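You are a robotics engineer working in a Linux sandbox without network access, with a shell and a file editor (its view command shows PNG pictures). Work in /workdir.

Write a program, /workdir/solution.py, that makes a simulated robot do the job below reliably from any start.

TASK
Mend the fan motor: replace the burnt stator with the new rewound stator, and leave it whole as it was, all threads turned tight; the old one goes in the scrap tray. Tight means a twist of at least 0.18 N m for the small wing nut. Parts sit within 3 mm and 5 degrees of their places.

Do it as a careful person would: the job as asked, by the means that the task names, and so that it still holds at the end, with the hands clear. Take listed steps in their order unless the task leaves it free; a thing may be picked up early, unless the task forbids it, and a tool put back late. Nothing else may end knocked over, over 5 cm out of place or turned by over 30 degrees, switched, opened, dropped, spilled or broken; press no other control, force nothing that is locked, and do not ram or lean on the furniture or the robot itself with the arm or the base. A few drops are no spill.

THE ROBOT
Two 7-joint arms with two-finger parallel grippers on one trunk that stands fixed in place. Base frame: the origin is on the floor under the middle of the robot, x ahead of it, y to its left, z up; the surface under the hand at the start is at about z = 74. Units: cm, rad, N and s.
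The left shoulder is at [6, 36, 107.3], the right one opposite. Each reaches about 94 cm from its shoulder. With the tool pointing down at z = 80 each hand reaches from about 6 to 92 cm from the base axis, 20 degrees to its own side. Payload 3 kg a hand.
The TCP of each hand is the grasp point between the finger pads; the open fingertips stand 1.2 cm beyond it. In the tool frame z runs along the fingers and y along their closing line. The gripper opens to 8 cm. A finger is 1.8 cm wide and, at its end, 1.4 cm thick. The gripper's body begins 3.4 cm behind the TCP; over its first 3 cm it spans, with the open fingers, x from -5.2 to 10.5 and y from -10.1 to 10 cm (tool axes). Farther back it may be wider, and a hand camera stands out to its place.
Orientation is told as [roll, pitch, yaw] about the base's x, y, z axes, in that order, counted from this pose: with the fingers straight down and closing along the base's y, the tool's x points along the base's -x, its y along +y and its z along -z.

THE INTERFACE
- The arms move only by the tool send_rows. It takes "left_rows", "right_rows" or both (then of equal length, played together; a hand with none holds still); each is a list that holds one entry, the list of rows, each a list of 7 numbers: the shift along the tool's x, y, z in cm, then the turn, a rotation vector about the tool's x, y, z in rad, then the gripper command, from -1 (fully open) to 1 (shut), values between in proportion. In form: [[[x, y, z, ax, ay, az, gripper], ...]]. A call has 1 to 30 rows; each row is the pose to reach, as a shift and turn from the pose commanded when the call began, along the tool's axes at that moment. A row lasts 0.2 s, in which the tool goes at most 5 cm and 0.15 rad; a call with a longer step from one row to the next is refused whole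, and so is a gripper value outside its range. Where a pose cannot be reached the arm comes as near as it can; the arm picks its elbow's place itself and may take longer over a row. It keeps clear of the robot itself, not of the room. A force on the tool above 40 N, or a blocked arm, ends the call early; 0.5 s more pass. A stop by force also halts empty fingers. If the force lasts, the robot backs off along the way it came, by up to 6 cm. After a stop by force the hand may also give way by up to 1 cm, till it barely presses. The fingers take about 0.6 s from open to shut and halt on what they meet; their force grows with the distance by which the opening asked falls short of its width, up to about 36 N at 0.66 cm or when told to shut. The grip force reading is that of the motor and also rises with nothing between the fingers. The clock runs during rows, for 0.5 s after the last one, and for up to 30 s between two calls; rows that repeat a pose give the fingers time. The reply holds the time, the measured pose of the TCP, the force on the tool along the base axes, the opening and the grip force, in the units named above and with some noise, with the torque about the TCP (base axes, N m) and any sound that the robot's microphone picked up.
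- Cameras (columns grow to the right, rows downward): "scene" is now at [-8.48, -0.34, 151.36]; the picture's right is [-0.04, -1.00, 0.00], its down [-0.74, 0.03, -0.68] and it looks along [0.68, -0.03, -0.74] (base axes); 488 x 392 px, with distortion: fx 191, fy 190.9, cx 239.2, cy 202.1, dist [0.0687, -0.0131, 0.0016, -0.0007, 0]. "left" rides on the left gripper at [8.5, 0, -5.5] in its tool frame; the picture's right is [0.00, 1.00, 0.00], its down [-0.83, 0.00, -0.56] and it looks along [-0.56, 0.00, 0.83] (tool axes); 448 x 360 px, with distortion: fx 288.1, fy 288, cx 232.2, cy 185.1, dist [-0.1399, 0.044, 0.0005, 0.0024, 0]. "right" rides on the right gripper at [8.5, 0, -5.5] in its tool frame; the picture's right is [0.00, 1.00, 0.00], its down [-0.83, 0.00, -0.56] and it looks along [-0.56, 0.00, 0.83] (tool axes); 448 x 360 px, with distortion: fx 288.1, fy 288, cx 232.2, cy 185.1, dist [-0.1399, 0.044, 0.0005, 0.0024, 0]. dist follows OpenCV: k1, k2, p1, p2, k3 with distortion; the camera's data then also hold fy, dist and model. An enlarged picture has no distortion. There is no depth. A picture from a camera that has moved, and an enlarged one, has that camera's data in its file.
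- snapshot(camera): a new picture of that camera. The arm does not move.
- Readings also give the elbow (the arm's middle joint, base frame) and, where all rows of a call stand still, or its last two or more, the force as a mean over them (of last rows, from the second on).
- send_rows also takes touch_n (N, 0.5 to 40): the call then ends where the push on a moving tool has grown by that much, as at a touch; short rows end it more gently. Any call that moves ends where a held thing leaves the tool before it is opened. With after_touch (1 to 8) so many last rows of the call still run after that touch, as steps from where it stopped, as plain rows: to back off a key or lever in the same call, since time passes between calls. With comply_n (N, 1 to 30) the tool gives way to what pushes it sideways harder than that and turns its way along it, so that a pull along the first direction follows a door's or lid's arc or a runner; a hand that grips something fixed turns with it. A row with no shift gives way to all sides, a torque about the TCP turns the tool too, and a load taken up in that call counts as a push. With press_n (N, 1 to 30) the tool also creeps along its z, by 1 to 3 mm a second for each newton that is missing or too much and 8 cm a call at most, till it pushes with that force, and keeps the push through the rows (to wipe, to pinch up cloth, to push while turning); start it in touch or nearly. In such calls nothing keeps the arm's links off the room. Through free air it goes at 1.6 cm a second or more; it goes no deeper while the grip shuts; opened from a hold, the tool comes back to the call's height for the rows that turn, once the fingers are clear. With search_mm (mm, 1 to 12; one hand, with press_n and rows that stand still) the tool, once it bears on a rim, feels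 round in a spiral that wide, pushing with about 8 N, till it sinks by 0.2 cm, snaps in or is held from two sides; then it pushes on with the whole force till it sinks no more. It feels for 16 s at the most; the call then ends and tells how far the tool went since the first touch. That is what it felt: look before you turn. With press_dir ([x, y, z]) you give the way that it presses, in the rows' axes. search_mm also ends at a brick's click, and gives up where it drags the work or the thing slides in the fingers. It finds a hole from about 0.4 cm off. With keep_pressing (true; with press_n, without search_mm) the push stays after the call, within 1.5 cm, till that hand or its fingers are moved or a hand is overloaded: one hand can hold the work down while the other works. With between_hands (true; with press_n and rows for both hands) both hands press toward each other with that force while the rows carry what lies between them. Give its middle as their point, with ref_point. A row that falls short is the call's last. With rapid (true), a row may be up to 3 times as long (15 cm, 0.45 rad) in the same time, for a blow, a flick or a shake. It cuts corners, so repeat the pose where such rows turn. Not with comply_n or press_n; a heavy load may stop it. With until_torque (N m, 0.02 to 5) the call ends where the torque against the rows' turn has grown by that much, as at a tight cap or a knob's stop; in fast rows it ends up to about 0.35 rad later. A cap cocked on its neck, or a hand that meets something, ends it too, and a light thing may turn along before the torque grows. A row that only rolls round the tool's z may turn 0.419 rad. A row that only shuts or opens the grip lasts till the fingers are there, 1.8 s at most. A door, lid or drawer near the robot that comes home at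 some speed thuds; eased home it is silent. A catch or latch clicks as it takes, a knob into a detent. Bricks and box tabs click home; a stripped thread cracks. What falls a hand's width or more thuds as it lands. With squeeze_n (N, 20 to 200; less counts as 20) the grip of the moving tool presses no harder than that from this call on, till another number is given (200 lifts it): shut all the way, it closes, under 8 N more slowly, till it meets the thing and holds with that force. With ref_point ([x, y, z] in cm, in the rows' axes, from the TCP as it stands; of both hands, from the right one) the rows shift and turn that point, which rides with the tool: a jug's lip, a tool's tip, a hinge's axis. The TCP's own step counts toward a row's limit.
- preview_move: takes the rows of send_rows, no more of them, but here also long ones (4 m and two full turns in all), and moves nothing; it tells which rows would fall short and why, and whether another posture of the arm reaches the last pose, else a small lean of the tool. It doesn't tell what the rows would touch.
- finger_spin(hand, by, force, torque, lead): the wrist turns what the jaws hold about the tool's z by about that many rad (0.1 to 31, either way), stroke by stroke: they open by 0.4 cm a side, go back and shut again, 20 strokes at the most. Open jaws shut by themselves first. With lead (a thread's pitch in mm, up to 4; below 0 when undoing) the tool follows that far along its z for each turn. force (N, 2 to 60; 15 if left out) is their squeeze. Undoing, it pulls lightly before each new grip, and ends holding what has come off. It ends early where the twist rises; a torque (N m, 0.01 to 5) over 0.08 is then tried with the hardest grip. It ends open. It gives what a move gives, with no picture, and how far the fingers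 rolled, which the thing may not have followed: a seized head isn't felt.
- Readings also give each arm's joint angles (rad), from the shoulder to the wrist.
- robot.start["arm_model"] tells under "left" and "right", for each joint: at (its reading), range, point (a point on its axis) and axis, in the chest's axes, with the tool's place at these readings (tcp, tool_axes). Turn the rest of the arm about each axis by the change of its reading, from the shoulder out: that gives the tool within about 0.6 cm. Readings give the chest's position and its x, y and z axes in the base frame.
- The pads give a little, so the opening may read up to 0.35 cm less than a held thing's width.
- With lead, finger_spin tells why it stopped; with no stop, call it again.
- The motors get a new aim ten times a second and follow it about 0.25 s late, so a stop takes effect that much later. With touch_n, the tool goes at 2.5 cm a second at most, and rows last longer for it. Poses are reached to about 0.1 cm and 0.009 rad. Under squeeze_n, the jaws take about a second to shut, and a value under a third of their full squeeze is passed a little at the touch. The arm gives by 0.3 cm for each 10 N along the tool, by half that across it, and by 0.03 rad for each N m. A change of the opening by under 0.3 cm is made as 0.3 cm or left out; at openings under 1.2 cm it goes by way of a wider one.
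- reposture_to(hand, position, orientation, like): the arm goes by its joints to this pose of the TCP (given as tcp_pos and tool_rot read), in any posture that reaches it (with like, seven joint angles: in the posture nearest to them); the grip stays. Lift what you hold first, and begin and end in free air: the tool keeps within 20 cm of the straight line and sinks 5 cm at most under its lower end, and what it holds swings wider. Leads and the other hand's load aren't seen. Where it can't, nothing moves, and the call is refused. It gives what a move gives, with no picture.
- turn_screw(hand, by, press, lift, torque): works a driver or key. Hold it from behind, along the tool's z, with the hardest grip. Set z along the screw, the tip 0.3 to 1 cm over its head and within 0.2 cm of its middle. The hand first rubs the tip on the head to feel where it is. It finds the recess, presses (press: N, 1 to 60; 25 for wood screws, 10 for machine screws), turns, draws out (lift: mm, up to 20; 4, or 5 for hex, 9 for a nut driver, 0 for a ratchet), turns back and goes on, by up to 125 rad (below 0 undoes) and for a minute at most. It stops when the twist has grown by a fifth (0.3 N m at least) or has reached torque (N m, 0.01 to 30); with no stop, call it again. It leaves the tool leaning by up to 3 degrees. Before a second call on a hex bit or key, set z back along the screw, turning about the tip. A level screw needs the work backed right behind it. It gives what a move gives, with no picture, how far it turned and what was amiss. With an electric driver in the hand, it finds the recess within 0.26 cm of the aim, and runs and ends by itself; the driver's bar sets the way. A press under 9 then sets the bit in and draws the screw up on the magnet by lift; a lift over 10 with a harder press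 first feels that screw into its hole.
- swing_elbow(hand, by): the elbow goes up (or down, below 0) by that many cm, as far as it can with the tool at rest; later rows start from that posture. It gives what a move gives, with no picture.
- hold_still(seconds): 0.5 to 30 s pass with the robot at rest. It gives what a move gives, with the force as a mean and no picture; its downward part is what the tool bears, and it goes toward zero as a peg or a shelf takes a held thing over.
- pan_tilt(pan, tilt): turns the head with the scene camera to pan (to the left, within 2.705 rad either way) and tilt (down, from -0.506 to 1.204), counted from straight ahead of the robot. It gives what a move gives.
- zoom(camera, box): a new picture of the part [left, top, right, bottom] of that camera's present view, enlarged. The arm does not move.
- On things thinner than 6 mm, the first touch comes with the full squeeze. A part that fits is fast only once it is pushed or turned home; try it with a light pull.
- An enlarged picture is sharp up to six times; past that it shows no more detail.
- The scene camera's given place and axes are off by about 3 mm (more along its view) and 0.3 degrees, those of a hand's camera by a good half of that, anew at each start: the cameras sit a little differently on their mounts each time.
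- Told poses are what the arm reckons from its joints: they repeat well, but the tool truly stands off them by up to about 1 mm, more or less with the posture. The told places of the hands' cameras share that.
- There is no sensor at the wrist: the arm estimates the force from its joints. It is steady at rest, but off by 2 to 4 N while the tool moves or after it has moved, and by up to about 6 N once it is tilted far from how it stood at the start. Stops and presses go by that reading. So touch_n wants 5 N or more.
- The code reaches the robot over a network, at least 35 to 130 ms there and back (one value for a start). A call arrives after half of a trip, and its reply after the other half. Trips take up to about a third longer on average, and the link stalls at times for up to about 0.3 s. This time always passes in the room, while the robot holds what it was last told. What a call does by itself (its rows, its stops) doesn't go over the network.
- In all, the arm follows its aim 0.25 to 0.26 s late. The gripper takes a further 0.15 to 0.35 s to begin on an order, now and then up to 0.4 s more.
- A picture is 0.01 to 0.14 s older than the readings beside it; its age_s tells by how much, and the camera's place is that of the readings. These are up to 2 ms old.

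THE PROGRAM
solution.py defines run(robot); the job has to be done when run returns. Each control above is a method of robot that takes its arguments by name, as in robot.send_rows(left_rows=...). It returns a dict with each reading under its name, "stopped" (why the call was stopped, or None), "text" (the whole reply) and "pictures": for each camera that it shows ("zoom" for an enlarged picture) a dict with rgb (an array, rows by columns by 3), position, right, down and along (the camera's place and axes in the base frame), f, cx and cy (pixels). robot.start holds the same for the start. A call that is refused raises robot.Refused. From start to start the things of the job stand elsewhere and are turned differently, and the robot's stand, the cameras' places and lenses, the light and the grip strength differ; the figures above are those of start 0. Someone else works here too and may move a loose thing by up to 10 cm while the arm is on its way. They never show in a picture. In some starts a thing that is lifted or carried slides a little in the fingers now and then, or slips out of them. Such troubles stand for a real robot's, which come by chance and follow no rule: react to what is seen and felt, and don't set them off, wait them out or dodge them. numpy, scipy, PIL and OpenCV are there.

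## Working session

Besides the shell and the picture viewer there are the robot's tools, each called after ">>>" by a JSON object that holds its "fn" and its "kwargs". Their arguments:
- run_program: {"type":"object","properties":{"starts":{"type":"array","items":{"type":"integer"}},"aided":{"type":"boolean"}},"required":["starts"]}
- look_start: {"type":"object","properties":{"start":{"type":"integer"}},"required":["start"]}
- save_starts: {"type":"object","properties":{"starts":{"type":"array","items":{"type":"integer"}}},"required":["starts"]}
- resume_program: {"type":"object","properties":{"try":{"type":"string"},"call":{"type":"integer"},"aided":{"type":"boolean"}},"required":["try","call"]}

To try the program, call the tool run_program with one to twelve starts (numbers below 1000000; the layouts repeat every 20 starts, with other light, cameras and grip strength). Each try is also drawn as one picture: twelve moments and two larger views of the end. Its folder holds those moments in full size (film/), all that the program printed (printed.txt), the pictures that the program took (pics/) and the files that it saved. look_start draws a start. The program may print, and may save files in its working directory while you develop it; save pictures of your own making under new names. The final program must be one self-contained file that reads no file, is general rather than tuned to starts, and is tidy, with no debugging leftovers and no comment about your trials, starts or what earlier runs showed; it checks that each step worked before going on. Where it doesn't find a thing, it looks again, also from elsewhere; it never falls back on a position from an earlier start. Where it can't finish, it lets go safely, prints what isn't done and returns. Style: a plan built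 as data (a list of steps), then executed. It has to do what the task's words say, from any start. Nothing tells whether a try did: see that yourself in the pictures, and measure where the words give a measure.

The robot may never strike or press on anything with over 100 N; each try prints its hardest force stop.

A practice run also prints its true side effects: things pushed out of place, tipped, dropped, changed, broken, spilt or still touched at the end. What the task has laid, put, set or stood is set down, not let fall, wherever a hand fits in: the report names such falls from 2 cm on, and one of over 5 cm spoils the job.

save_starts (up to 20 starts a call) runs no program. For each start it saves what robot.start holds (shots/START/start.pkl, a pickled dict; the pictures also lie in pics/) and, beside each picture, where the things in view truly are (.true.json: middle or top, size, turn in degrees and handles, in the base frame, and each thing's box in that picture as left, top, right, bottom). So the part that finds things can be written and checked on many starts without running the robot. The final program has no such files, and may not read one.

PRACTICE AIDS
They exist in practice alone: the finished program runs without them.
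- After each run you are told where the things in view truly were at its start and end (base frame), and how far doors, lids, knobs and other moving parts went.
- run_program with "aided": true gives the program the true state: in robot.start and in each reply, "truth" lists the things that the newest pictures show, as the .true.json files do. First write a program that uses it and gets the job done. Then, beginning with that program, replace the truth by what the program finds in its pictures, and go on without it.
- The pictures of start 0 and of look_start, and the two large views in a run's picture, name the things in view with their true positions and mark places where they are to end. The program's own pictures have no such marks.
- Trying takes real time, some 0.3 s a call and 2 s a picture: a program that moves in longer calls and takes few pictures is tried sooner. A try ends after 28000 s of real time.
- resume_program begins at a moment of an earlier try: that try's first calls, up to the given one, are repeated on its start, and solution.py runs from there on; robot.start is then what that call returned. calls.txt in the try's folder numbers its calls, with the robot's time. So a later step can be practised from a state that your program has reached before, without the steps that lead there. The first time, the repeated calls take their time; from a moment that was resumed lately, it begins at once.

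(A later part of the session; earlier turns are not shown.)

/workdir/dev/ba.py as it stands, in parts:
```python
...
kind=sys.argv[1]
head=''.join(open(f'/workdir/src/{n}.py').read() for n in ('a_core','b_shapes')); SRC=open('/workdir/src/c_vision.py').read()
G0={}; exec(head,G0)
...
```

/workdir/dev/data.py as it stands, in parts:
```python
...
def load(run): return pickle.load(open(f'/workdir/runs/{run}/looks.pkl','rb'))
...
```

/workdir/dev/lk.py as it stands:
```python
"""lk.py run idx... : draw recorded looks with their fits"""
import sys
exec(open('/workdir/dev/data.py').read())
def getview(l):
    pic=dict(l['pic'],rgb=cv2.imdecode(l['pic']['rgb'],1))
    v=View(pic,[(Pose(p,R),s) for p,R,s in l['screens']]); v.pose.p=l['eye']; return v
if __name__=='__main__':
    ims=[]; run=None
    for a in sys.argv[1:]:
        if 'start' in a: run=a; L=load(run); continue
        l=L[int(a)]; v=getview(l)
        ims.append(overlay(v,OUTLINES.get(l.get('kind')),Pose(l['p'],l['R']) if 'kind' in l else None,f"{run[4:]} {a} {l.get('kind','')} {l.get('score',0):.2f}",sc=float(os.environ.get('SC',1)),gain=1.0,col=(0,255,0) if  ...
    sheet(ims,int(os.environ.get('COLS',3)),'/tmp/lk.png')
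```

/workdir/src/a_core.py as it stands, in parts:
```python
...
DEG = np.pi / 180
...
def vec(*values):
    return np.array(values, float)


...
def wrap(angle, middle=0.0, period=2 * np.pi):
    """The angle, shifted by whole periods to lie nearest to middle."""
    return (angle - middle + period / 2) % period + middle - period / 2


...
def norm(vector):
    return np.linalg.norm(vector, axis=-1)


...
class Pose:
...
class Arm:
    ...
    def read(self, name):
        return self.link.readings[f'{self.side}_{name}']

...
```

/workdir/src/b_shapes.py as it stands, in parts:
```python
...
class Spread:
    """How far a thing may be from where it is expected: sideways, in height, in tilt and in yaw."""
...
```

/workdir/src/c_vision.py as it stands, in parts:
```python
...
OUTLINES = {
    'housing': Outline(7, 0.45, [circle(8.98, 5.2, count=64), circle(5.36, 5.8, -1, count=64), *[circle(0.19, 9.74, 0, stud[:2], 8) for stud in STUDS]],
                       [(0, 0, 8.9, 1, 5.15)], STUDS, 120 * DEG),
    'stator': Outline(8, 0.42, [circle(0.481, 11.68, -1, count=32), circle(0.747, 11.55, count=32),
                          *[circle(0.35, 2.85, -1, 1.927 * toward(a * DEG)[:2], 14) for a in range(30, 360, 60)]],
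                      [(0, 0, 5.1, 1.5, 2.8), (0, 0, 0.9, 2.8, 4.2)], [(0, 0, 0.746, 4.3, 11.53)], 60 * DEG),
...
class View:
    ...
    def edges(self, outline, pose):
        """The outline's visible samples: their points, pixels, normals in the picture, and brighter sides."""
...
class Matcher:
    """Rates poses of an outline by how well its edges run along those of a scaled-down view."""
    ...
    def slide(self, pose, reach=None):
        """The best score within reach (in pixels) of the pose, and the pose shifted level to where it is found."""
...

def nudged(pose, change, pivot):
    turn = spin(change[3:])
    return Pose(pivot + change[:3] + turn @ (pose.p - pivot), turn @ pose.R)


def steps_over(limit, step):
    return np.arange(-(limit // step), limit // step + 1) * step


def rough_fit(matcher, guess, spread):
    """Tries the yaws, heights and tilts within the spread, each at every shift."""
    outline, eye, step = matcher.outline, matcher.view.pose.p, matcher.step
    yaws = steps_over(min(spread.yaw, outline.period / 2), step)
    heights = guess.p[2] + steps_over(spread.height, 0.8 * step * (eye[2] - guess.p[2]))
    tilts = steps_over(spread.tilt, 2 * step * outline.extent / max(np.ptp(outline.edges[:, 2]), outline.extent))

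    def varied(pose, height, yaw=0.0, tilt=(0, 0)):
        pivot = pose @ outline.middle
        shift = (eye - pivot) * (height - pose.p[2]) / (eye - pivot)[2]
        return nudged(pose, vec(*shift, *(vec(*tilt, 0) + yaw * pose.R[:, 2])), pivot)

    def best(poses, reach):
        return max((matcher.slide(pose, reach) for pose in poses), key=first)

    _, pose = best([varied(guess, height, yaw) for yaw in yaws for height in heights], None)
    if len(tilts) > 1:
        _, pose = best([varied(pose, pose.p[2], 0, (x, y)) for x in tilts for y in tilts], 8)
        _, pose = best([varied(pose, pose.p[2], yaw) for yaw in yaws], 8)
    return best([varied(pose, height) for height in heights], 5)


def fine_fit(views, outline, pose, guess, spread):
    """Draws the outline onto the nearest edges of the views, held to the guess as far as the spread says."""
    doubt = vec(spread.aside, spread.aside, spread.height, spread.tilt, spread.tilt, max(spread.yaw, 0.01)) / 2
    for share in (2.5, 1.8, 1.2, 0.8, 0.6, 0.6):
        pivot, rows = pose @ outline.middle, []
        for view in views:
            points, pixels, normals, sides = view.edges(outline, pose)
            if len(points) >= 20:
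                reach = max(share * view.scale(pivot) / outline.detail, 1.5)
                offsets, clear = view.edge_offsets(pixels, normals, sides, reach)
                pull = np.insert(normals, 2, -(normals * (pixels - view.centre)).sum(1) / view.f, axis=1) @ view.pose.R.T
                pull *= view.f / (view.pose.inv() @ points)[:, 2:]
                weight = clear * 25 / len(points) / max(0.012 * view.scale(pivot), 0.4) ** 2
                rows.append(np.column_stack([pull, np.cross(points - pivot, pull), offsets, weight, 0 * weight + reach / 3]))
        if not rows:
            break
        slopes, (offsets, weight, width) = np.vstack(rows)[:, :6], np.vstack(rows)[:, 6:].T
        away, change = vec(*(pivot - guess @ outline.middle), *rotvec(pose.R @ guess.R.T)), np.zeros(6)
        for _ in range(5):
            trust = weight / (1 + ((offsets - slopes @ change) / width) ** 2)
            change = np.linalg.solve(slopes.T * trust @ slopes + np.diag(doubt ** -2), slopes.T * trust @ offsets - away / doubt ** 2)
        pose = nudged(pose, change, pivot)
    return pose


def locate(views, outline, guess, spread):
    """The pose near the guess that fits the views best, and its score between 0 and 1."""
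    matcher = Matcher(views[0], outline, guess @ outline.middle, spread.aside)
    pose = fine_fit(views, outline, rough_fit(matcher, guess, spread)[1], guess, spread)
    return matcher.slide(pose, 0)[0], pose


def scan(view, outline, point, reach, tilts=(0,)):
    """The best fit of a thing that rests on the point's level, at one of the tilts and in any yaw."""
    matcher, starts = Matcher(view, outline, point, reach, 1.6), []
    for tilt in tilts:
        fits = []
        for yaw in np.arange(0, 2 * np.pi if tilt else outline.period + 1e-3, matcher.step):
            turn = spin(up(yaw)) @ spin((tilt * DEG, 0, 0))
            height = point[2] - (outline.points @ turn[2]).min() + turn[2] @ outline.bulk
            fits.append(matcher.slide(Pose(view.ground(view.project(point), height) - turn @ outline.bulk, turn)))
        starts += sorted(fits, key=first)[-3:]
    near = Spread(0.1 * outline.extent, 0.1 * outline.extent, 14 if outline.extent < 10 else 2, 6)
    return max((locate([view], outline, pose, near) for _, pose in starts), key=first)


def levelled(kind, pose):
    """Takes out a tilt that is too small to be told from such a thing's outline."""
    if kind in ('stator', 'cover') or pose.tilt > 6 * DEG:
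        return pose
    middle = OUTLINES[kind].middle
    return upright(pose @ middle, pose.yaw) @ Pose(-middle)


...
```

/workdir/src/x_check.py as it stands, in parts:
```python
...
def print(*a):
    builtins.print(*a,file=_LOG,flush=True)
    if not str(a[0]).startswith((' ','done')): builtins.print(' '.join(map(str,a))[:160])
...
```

View /tmp/lk.png

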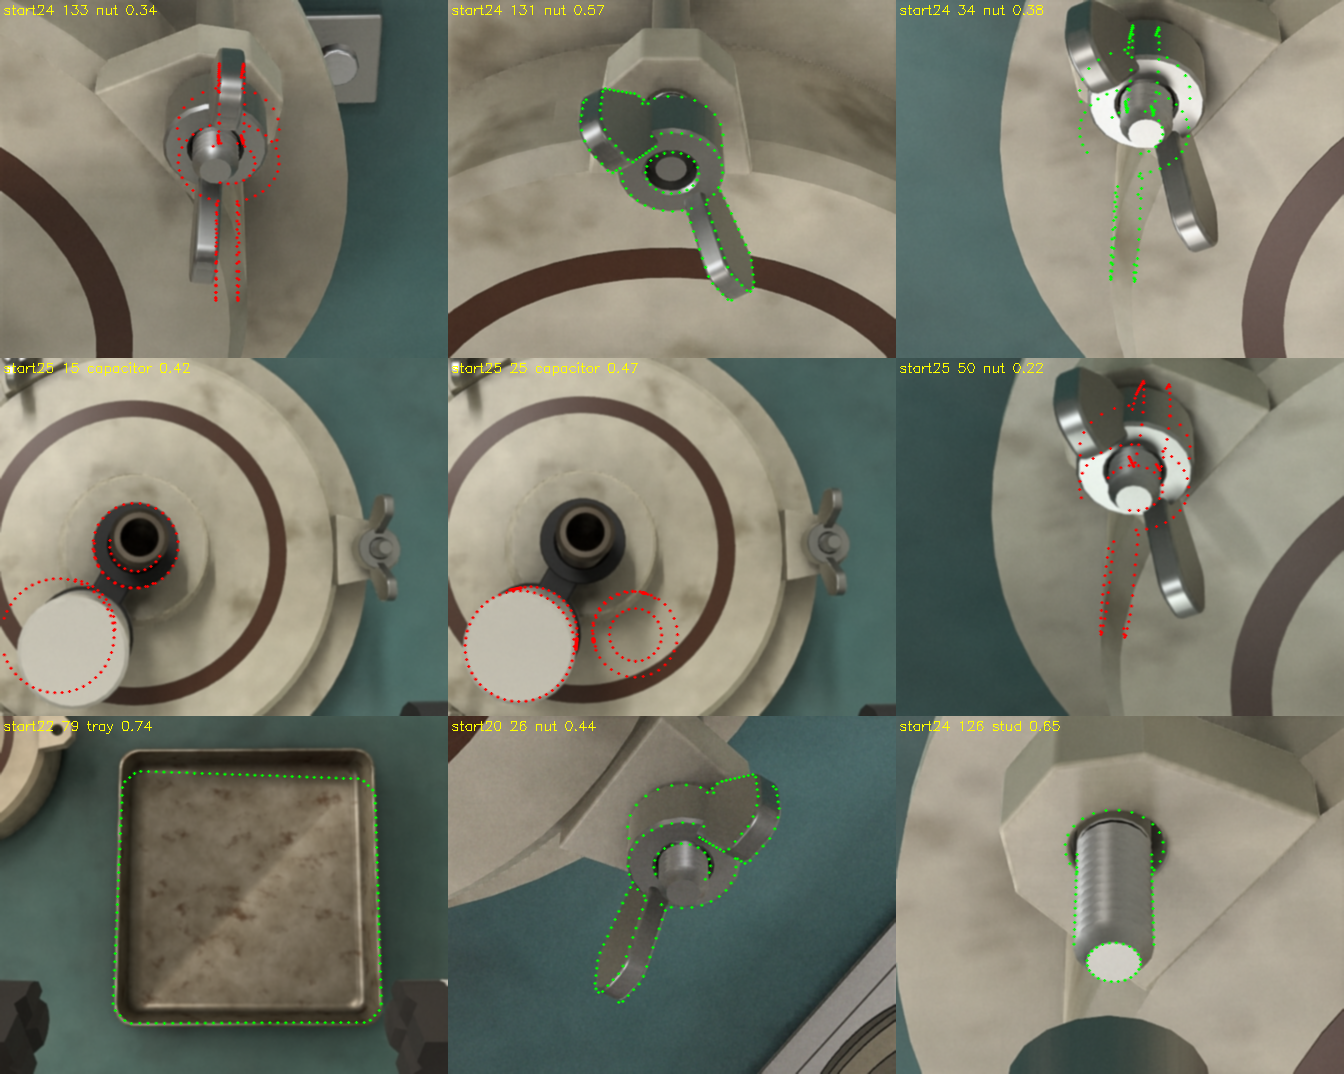

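```bash
cd /workdir && cat > dev/ev2.py <<'EOF'
"""re-run recorded measures with the present vision code: ev2.py 'run glob' kinds [mode]"""
import sys,glob,time,collections
exec(open('/workdir/dev/lk.py').read().split("if __name__")[0])
np.set_printoptions(precision=2,suppress=True)
TN={'housing':['motor housing'],'capacitor':['clip-on capacitor'],'cover':['top cover'],'ring':['thrust ring'],'bearing':['upper bearing'],'stator':['burnt stator','rewound stator'],'tray':['scrap tray'],'leaflet':['motor leaflet'],'nut':['small wing nut'],'stud':['motor housing']}
MID={'housing':(0,0,6.0),'stator':(0,0,5.85),'bearing':(0,0,.55),'ring':(0,0,.35),'cover':(0.93,0,2.5),'capacitor':(1.72,0,2.6),'nut':(0,0,.9),'tray':(0,0,1.5),'leaflet':(9.65,0,13.3),'stud':(0,0,0)}
def error(l,kind,pose):
    T=[t for t in l['truth'] or [] if t['name'] in TN[kind]]
    if not T or kind=='stud': return None
    c=pose@vec(*MID[kind]); t=min(T,key=lambda t:norm(vec(*t['centre'])-c))
    z=(t['centre'][2]+np.mean(t['foot_top_z']))/2
    yaw=(t['yaw']+(0 if kind in('nut','capacitor') else 90))*DEG
    dy=wrap(pose.yaw-yaw,0,OUTLINES[kind].period)/DEG if OUTLINES[kind].period and kind!='stator' else 0
    return c-(*t['centre'][:2],z),dy,t
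def spread_of(d):
    return Spread(d['aside'],d['height'],d['tilt']/DEG,d['yaw']/DEG)
if __name__=='__main__':
    R=collections.defaultdict(list); kinds=sys.argv[2].split(',')
    for run in sorted(glob.glob('/workdir/runs/'+sys.argv[1])):
        run=os.path.basename(run)
        for k,l in enumerate(load(run)):
            if l['tag']!='measure' or (l['kind'] not in kinds and kinds!=['all']): continue
            kind=l['kind']; g=Pose(*l['args'][0]); sp=spread_of(l['args'][1]); v=getview(l)
            if kind=='stator': sp.yaw=30*DEG
            if len(sys.argv)>3: exec(sys.argv[3])
            t0=time.process_time(); s,p=locate([v],OUTLINES[kind],g,sp); p=levelled(kind,p); dt=time.process_time()-t0
            e=error(l,kind,p)
            if e is None: R[kind].append((s,0,0,0,dt)); continue
            R[kind].append((s,norm(e[0][:2]),abs(e[0][2]),abs(e[1]),dt))
            if norm(e[0])>0.3 or abs(e[1])>3 or s<OUTLINES[kind].least+0.03: print(run,k,kind,f"{s:.2f} (was {l['score']:.2f})",e[0],f"yaw {e[1]:.1f} tt {e[2]['tilt']} aside {sp.aside} h {sp.height} {dt:.1f}s")
    for kind,r in R.items():
        r=np.array(r); print(kind,len(r),'score min/5%/med',np.percentile(r[:,0],[0,5,50]),'xy,z,yaw 50%',np.median(r[:,1:4],0),'95%',np.percentile(r[:,1:4],95,axis=0),f'time {r[:,4].mean():.2f} max {r[:,4].max():.1f}')
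EOF
cp src/c_vision.py /tmp/c_vision_v1.py
python - <<'EOF'
def sub(f,a,b):
    s=open(f).read(); assert s.count(a)==1,(f,a,s.count(a)); open(f,'w').write(s.replace(a,b))
V='/workdir/src/c_vision.py'
s=open(V).read()
i=s.index('def rough_fit'); j=s.index('def fine_fit')
s=s[:i]+'''def variants(matcher, pose, height=0.0, tilt=0.0, yaw=0.0):
    """Poses that show in the same part of the view, and differ from this one by up to that much."""
    outline, eye, step = matcher.outline, matcher.view.pose.p, matcher.step
    pivot, slender = pose @ outline.middle, max(np.ptp(outline.edges[:, 2]) / outline.extent, 1)
    tilts = steps_over(tilt, 2 * step / slender)
    return [nudged(pose, vec(*(eye - pivot) * share, *(vec(x, y, 0) + turn * pose.R[:, 2])), pivot)
            for share in steps_over(height / abs(eye - pivot)[2], 0.8 * step)
            for turn in steps_over(min(yaw, outline.period / 2), step) for x in tilts for y in tilts]


def leaders(fits, outline, count):
    """The best of the scored poses, without those that lie close to a better one."""
    poses = []
    for _, pose in sorted(fits, key=first, reverse=True):
        if len(poses) < count and all(norm(pose @ outline.points - other @ outline.points).mean() > 4 / outline.detail for other in poses):
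            poses.append(pose)
    return poses


def rough_fit(matcher, pose, spread, step):
    """Betters a pose that was found with coarser steps, in tilt, in yaw and in height."""
    for limits in ((0, spread.tilt, 0), (0, 0, min(spread.yaw, step + spread.tilt / 2)), (spread.height / 2, 0, 0)):
        _, pose = max((matcher.slide(variant, 6) for variant in variants(matcher, pose, *limits)), key=first)
    return pose


'''+s[j:]
i=s.index('def locate'); j=s.index('def scan')
s=s[:i]+'''def locate(views, outline, guess, spread):
    """The pose near the guess that fits the views best, and its score between 0 and 1."""
    coarse, fine = (Matcher(views[0], outline, guess @ outline.middle, spread.aside, k) for k in (COARSE, 1))
    fits = [coarse.slide(pose) for pose in variants(coarse, guess, spread.height, 0, spread.yaw)]
    poses = [rough_fit(fine, pose, spread, coarse.step) for pose in leaders(fits, outline, 4)]
    return max((fine.slide(fine_fit(views, outline, pose, guess, spread), 0) for pose in [guess, *poses]), key=first)


'''+s[j:]
s=s.replace("def nudged(","COARSE = 1.6\n\n\ndef nudged(").replace("reach, 1.6), []","reach, COARSE), []")
open(V,'w').write(s)
EOF
(python dev/ev2.py '030_start2[0-5]' nut,stud > /tmp/e1.txt 2>&1 &  python dev/ev2.py '030_start2[0-5]' capacitor,cover,ring,bearing,stator,housing,tray > /tmp/e2.txt 2>&1; wait); cat /tmp/e1.txt /tmp/e2.txt | cut -c1-170
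```

```text
030_start23 39 nut 0.47 (was 0.46) [ 0.01 -0.11  0.33] yaw -0.8 tt 0 aside 0.8 h 1.1500000000000004 0.6s
030_start23 55 nut 0.52 (was 0.54) [ 0.01 -0.09  0.31] yaw -1.3 tt 0 aside 0.8 h 1.1500000000000004 0.6s
030_start23 168 nut 0.48 (was 0.49) [-0.1  -0.23  0.27] yaw 0.1 tt 0 aside 0.4 h 0.7 0.2s
030_start24 136 nut 0.49 (was 0.48) [ 0.1  -0.04  0.73] yaw 0.0 tt 0 aside 0.8 h 1.1500000000000004 0.6s
030_start25 55 nut 0.44 (was 0.46) [-0.01 -0.    0.65] yaw -0.9 tt 0 aside 0.8 h 1.1500000000000004 0.6s
030_start25 96 nut 0.51 (was 0.46) [ 0.12 -0.18 -0.28] yaw -1.6 tt 5 aside 0.4 h 0.7 0.2s
nut 211 score min/5%/med [0.42 0.46 0.6 ] xy,z,yaw 50% [0.07 0.03 0.31] 95% [0.15 0.15 1.23] time 0.24 max 0.6
stud 10 score min/5%/med [0.57 0.57 0.63] xy,z,yaw 50% [0. 0. 0.] 95% [0. 0. 0.] time 0.03 max 0.0
030_start20 27 cover 0.75 (was 0.71) [-0.03  0.11 -0.02] yaw 3.6 tt 0 aside 2.0 h 0.2 0.3s
030_start20 36 cover 0.70 (was 0.71) [-0.05  0.09  0.01] yaw 7.1 tt 0 aside 2.0 h 0.2 0.3s
030_start21 31 cover 0.76 (was 0.76) [-0.01  0.05  0.02] yaw 4.8 tt 0 aside 2.0 h 0.2 0.3s
030_start21 158 cover 0.69 (was 0.69) [ 0.04 -0.1   0.02] yaw -5.6 tt 0 aside 2.0 h 0.2 0.3s
030_start22 14 capacitor 0.70 (was 0.66) [-0.04  0.    0.3 ] yaw -0.1 tt 2 aside 3.5 h 0.3 1.4s
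030_start22 79 tray 0.71 (was 0.74) [ 0.22  0.54 -0.26] yaw -90.0 tt 0 aside 2.5 h 2.0 0.1s
030_start22 80 tray 0.71 (was 0.68) [ 0.06 -0.63 -1.59] yaw 89.5 tt 0 aside 1.0 h 0.3 0.1s
030_start22 81 tray 0.75 (was 0.76) [ 0.12 -0.42 -1.45] yaw -88.9 tt 0 aside 1.0 h 0.3 0.1s
030_start22 82 tray 0.77 (was 0.77) [ 0.07 -0.57 -1.41] yaw -89.9 tt 0 aside 1.0 h 0.3 0.1s
030_start22 83 tray 0.71 (was 0.69) [ 0.05 -0.62 -1.55] yaw 89.6 tt 0 aside 1.0 h 0.3 0.1s
030_start22 84 tray 0.79 (was 0.73) [ 0.06 -0.37 -1.38] yaw -88.9 tt 0 aside 1.0 h 0.3 0.1s
030_start22 85 tray 0.76 (was 0.76) [ 0.12 -0.37 -1.47] yaw -89.0 tt 0 aside 1.0 h 0.3 0.1s
030_start23 15 capacitor 0.58 (was 0.57) [ 0.17 -0.16  0.27] yaw -7.2 tt 2 aside 3.5 h 0.3 1.5s
030_start24 33 cover 0.77 (was 0.77) [-0.1   0.07 -0.01] yaw 5.2 tt 0 aside 2.0 h 0.2 0.3s
030_start25 49 cover 0.77 (was 0.77) [ 0.01 -0.01  0.04] yaw 4.2 tt 0 aside 2.0 h 0.2 0.3s
030_start25 95 cover 0.61 (was 0.59) [ 0.37 -0.72 -0.44] yaw 0.3 tt 5 aside 2.0 h 0.2 0.2s
030_start25 99 cover 0.70 (was 0.70) [-0.01 -0.08  0.01] yaw -3.7 tt 0 aside 2.0 h 0.2 0.2s
030_start25 101 cover 0.69 (was 0.68) [-0.02 -0.07  0.01] yaw -3.8 tt 0 aside 2.0 h 0.2 0.2s
cover 163 score min/5%/med [0.56 0.62 0.79] xy,z,yaw 50% [0.06 0.02 0.26] 95% [0.12 0.07 2.63] time 0.27 max 1.3
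capacitor 54 score min/5%/med [0.58 0.62 0.74] xy,z,yaw 50% [0.1  0.03 0.21] 95% [0.18 0.27 0.66] time 0.40 max 1.5
ring 42 score min/5%/med [0.73 0.73 0.82] xy,z,yaw 50% [0.05 0.04 0.  ] 95% [0.12 0.08 0.  ] time 0.05 max 0.1
housing 21 score min/5%/med [0.68 0.71 0.76] xy,z,yaw 50% [0.06 0.05 0.17] 95% [0.13 0.17 0.54] time 0.27 max 0.3
bearing 106 score min/5%/med [0.7  0.76 0.84] xy,z,yaw 50% [0.06 0.04 0.  ] 95% [0.14 0.12 0.  ] time 0.10 max 0.2
tray 16 score min/5%/med [0.71 0.71 0.79] xy,z,yaw 50% [0.23 0.21 0.29] 95% [ 0.63  1.56 89.94] time 0.13 max 0.2
stator 56 score min/5%/med [0.45 0.56 0.76] xy,z,yaw 50% [0.06 0.04 0.  ] 95% [0.14 0.19 0.  ] time 0.25 max 0.7
```

```bash
cd /workdir && for s in 20 21 22 23 24 25; do grep table runs/030_start$s/log.txt | cut -c1-400; done; grep -E "spot stator|choose" runs/030_start22/log.txt | sed 's/  */ /g' | cut -c1-150;  cat > dev/moved.py <<'EOF'
import sys,pickle,numpy as np
for run in sys.argv[1:]:
    L=pickle.load(open(f'/workdir/runs/{run}/looks.pkl','rb')); last={}
    for k,l in enumerate(L):
        for t in l['truth'] or []:
            if t['name'] in('rewound stator','scrap tray','stator rest block','motor leaflet'):
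                o=last.get(t['name']); last[t['name']]=(k,l['clock'],t['centre'],t['tilt'])
                if o and np.linalg.norm(np.array(o[2])-t['centre'])>0.5 and (t['name']!='rewound stator' or t['centre'][2]<83.5 and o[2][2]<83.5): print(run,t['name'],o,'->',last[t['name']])
EOF
python dev/moved.py 030_start2{0,1,2,3,4,5}
```

```text
   table 73.95672899903043 {'leaflet': (66, -12, 7), 'rewound stator': (67, 25, -10), 'block': (67, 25, 0), 'tray': (55, -37, 0), 'lump 0': (81, -57, 0), 'lump 1': (86, -57, 0), 'lump 2': (79, -62, 0), 'lump 3': (78, 57, 0), 'lump 4': (81, 57, 0)}
   table 74.01121118992822 {'leaflet': (69, 2, -11), 'rewound stator': (40, 31, -29), 'block': (40, 31, 0), 'tray': (52, -22, 0), 'lump 0': (56, 41, 0), 'lump 1': (78, 57, 0), 'lump 2': (83, 57, 0), 'lump 3': (51, 42, 0), 'lump 4': (77, 62, 0), 'lump 5': (54, 37, 0), 'lump 6': (59, 38, 0), 'lump 7': (59, 45, 0)}
   table 74.05634272380566 {'leaflet': (72, 10, -7), 'rewound stator': (47, 31, -15), 'block': (47, 31, 0), 'tray': (57, -27, 89), 'lump 0': (79, 59, 0), 'lump 1': (84, 59, 0), 'lump 2': (76, 63, 0), 'lump 3': (74, 58, 0), 'lump 4': (88, 60, 0), 'lump 5': (76, -57, 0), 'lump 6': (79, -57, 0), 'lump 7': (76, 55, 0)}
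   table 73.97224767517811 {'leaflet': (81, -6, 6), 'rewound stator': (61, 21, 7), 'block': (61, 21, 0), 'tray': (62, -37, 0), 'lump 0': (80, -62, 0), 'lump 1': (85, -64, 0), 'lump 2': (76, -57, 0), 'lump 3': (90, -65, 0), 'lump 4': (75, -66, 0), 'lump 5': (75, 55, 0), 'lump 6': (78, 55, 0), 'lump 7': (84, -59, 0), 'lump 8': (81, -68, 0), 'lump 9': (82, 57, 0)}
   table 73.99985117576163 {'leaflet': (82, -5, 3), 'rewound stator': (79, 34, 8), 'block': (79, 34, 0), 'tray': (67, -26, 0), 'lump 0': (80, 61, 0), 'lump 1': (85, 63, 0), 'lump 2': (76, 57, 0), 'lump 3': (90, 64, 0), 'lump 4': (76, -56, 0), 'lump 5': (80, -56, 0), 'lump 6': (75, 65, 0), 'lump 7': (80, 55, 0), 'lump 8': (85, 58, 0), 'lump 9': (72, -57, 0), 'lump 10': (81, 67, 0), 'lump 11': (84, 
   table 73.99301301846789 {'leaflet': (79, 1, -14), 'rewound stator': (65, 19, -25), 'block': (65, 19, 0), 'tray': (61, -36, 0), 'lump 0': (80, -60, 0), 'lump 1': (86, -62, 0), 'lump 2': (77, -56, 0), 'lump 3': (76, -64, 0), 'lump 4': (90, -63, 0), 'lump 5': (76, 56, 0), 'lump 6': (80, 56, 0), 'lump 7': (85, -57, 0), 'lump 8': (94, -64, 0)}
 #16 24.4 s spot stator NONE 0.33 p=[ 49.76 -24.94 75.25] yaw 111 tilt 19.0 d=[-1.85 -4.23 0.2 ] 1.4s ERR [ -1.95 -29.32 -2.04] yaw 0.0 truetilt 0 BAD
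 #17 24.4 s spot stator NONE 0.24 p=[ 57.51 -20.87 75.16] yaw -111 tilt 14.5 d=[-7.52 0.63 0.1 ] 1.4s ERR [ 2.54 -25.87 -2.01] yaw 0.0 truetilt 0 BAD
 #18 24.4 s spot stator NONE 0.27 p=[ 49.62 -24.94 75.31] yaw 105 tilt 19.5 d=[-8.31 2.48 0.26] 1.3s ERR [ -2.03 -29.32 -2. ] yaw 0.0 truetilt 0 BAD
 #19 24.4 s spot stator NONE 0.23 p=[ 61.95 -25.87 75.22] yaw -78 tilt 28.7 d=[-5.45 1.55 0.17] 1.2s ERR [ 5.66 -31.2 -2.47] yaw 0.0 truetilt 0 BAD
 #20 24.4 s spot stator NONE 0.30 p=[42.26 28.86 75.01] yaw 60 tilt 13.2 d=[ 2.11 0.63 -0.05] 1.2s ERR [-4.34 -0.72 -0.97] yaw 0.0 truetilt 0 BAD
 #21 24.4 s spot stator ok 0.80 p=[46.74 31.19 75.12] yaw 45 tilt 0.7 d=[-0.52 -0.59 0.06] 1.2s ERR [ 0.01 0.31 -0.71] yaw 0.0 truetilt 0 BAD
 choose capacitor left yaw -128 -> [-15. 12.5 74.06] yaw -68 0.1s
 choose capacitor left yaw -120 -> [-15. 12.5 74.06] yaw -60 0.1s
 choose capacitor left yaw -120 -> [-15. 12.5 74.06] yaw -60 0.1s
 choose third nut right yaw 30 -> [-13. -10. 74.06] yaw 30 0.1s
 choose first nut left yaw -27 -> [-17. 2.5 74.06] yaw -27 0.1s
 choose second nut left yaw -91 -> [-17. 17.5 74.06] yaw -91 0.1s
 choose cover right yaw -90 -> [-15. -22.5 74.06] yaw -90 0.2s
 choose cover right yaw -90 -> [-15. -22.5 74.06] yaw -90 0.1s
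 choose thrust ring left yaw 90 -> [-17. 35. 74.06] yaw 90 0.4s
 choose thrust ring left yaw 90 -> [-17. 35. 74.06] yaw 90 0.1s
 choose bearing left yaw 91 -> [-15. 40. 74.06] yaw 91 0.1s
030_start21 rewound stator (89, 519.0, [40.8, 31.5, 79.8], 0) -> (90, 524.8, [40.8, 31.4, 82.9], 0)
030_start22 rewound stator (65, 350.9, [46.8, 30.9, 81.7], 0) -> (66, 356.3, [46.7, 33.7, 82.5], 1)
```

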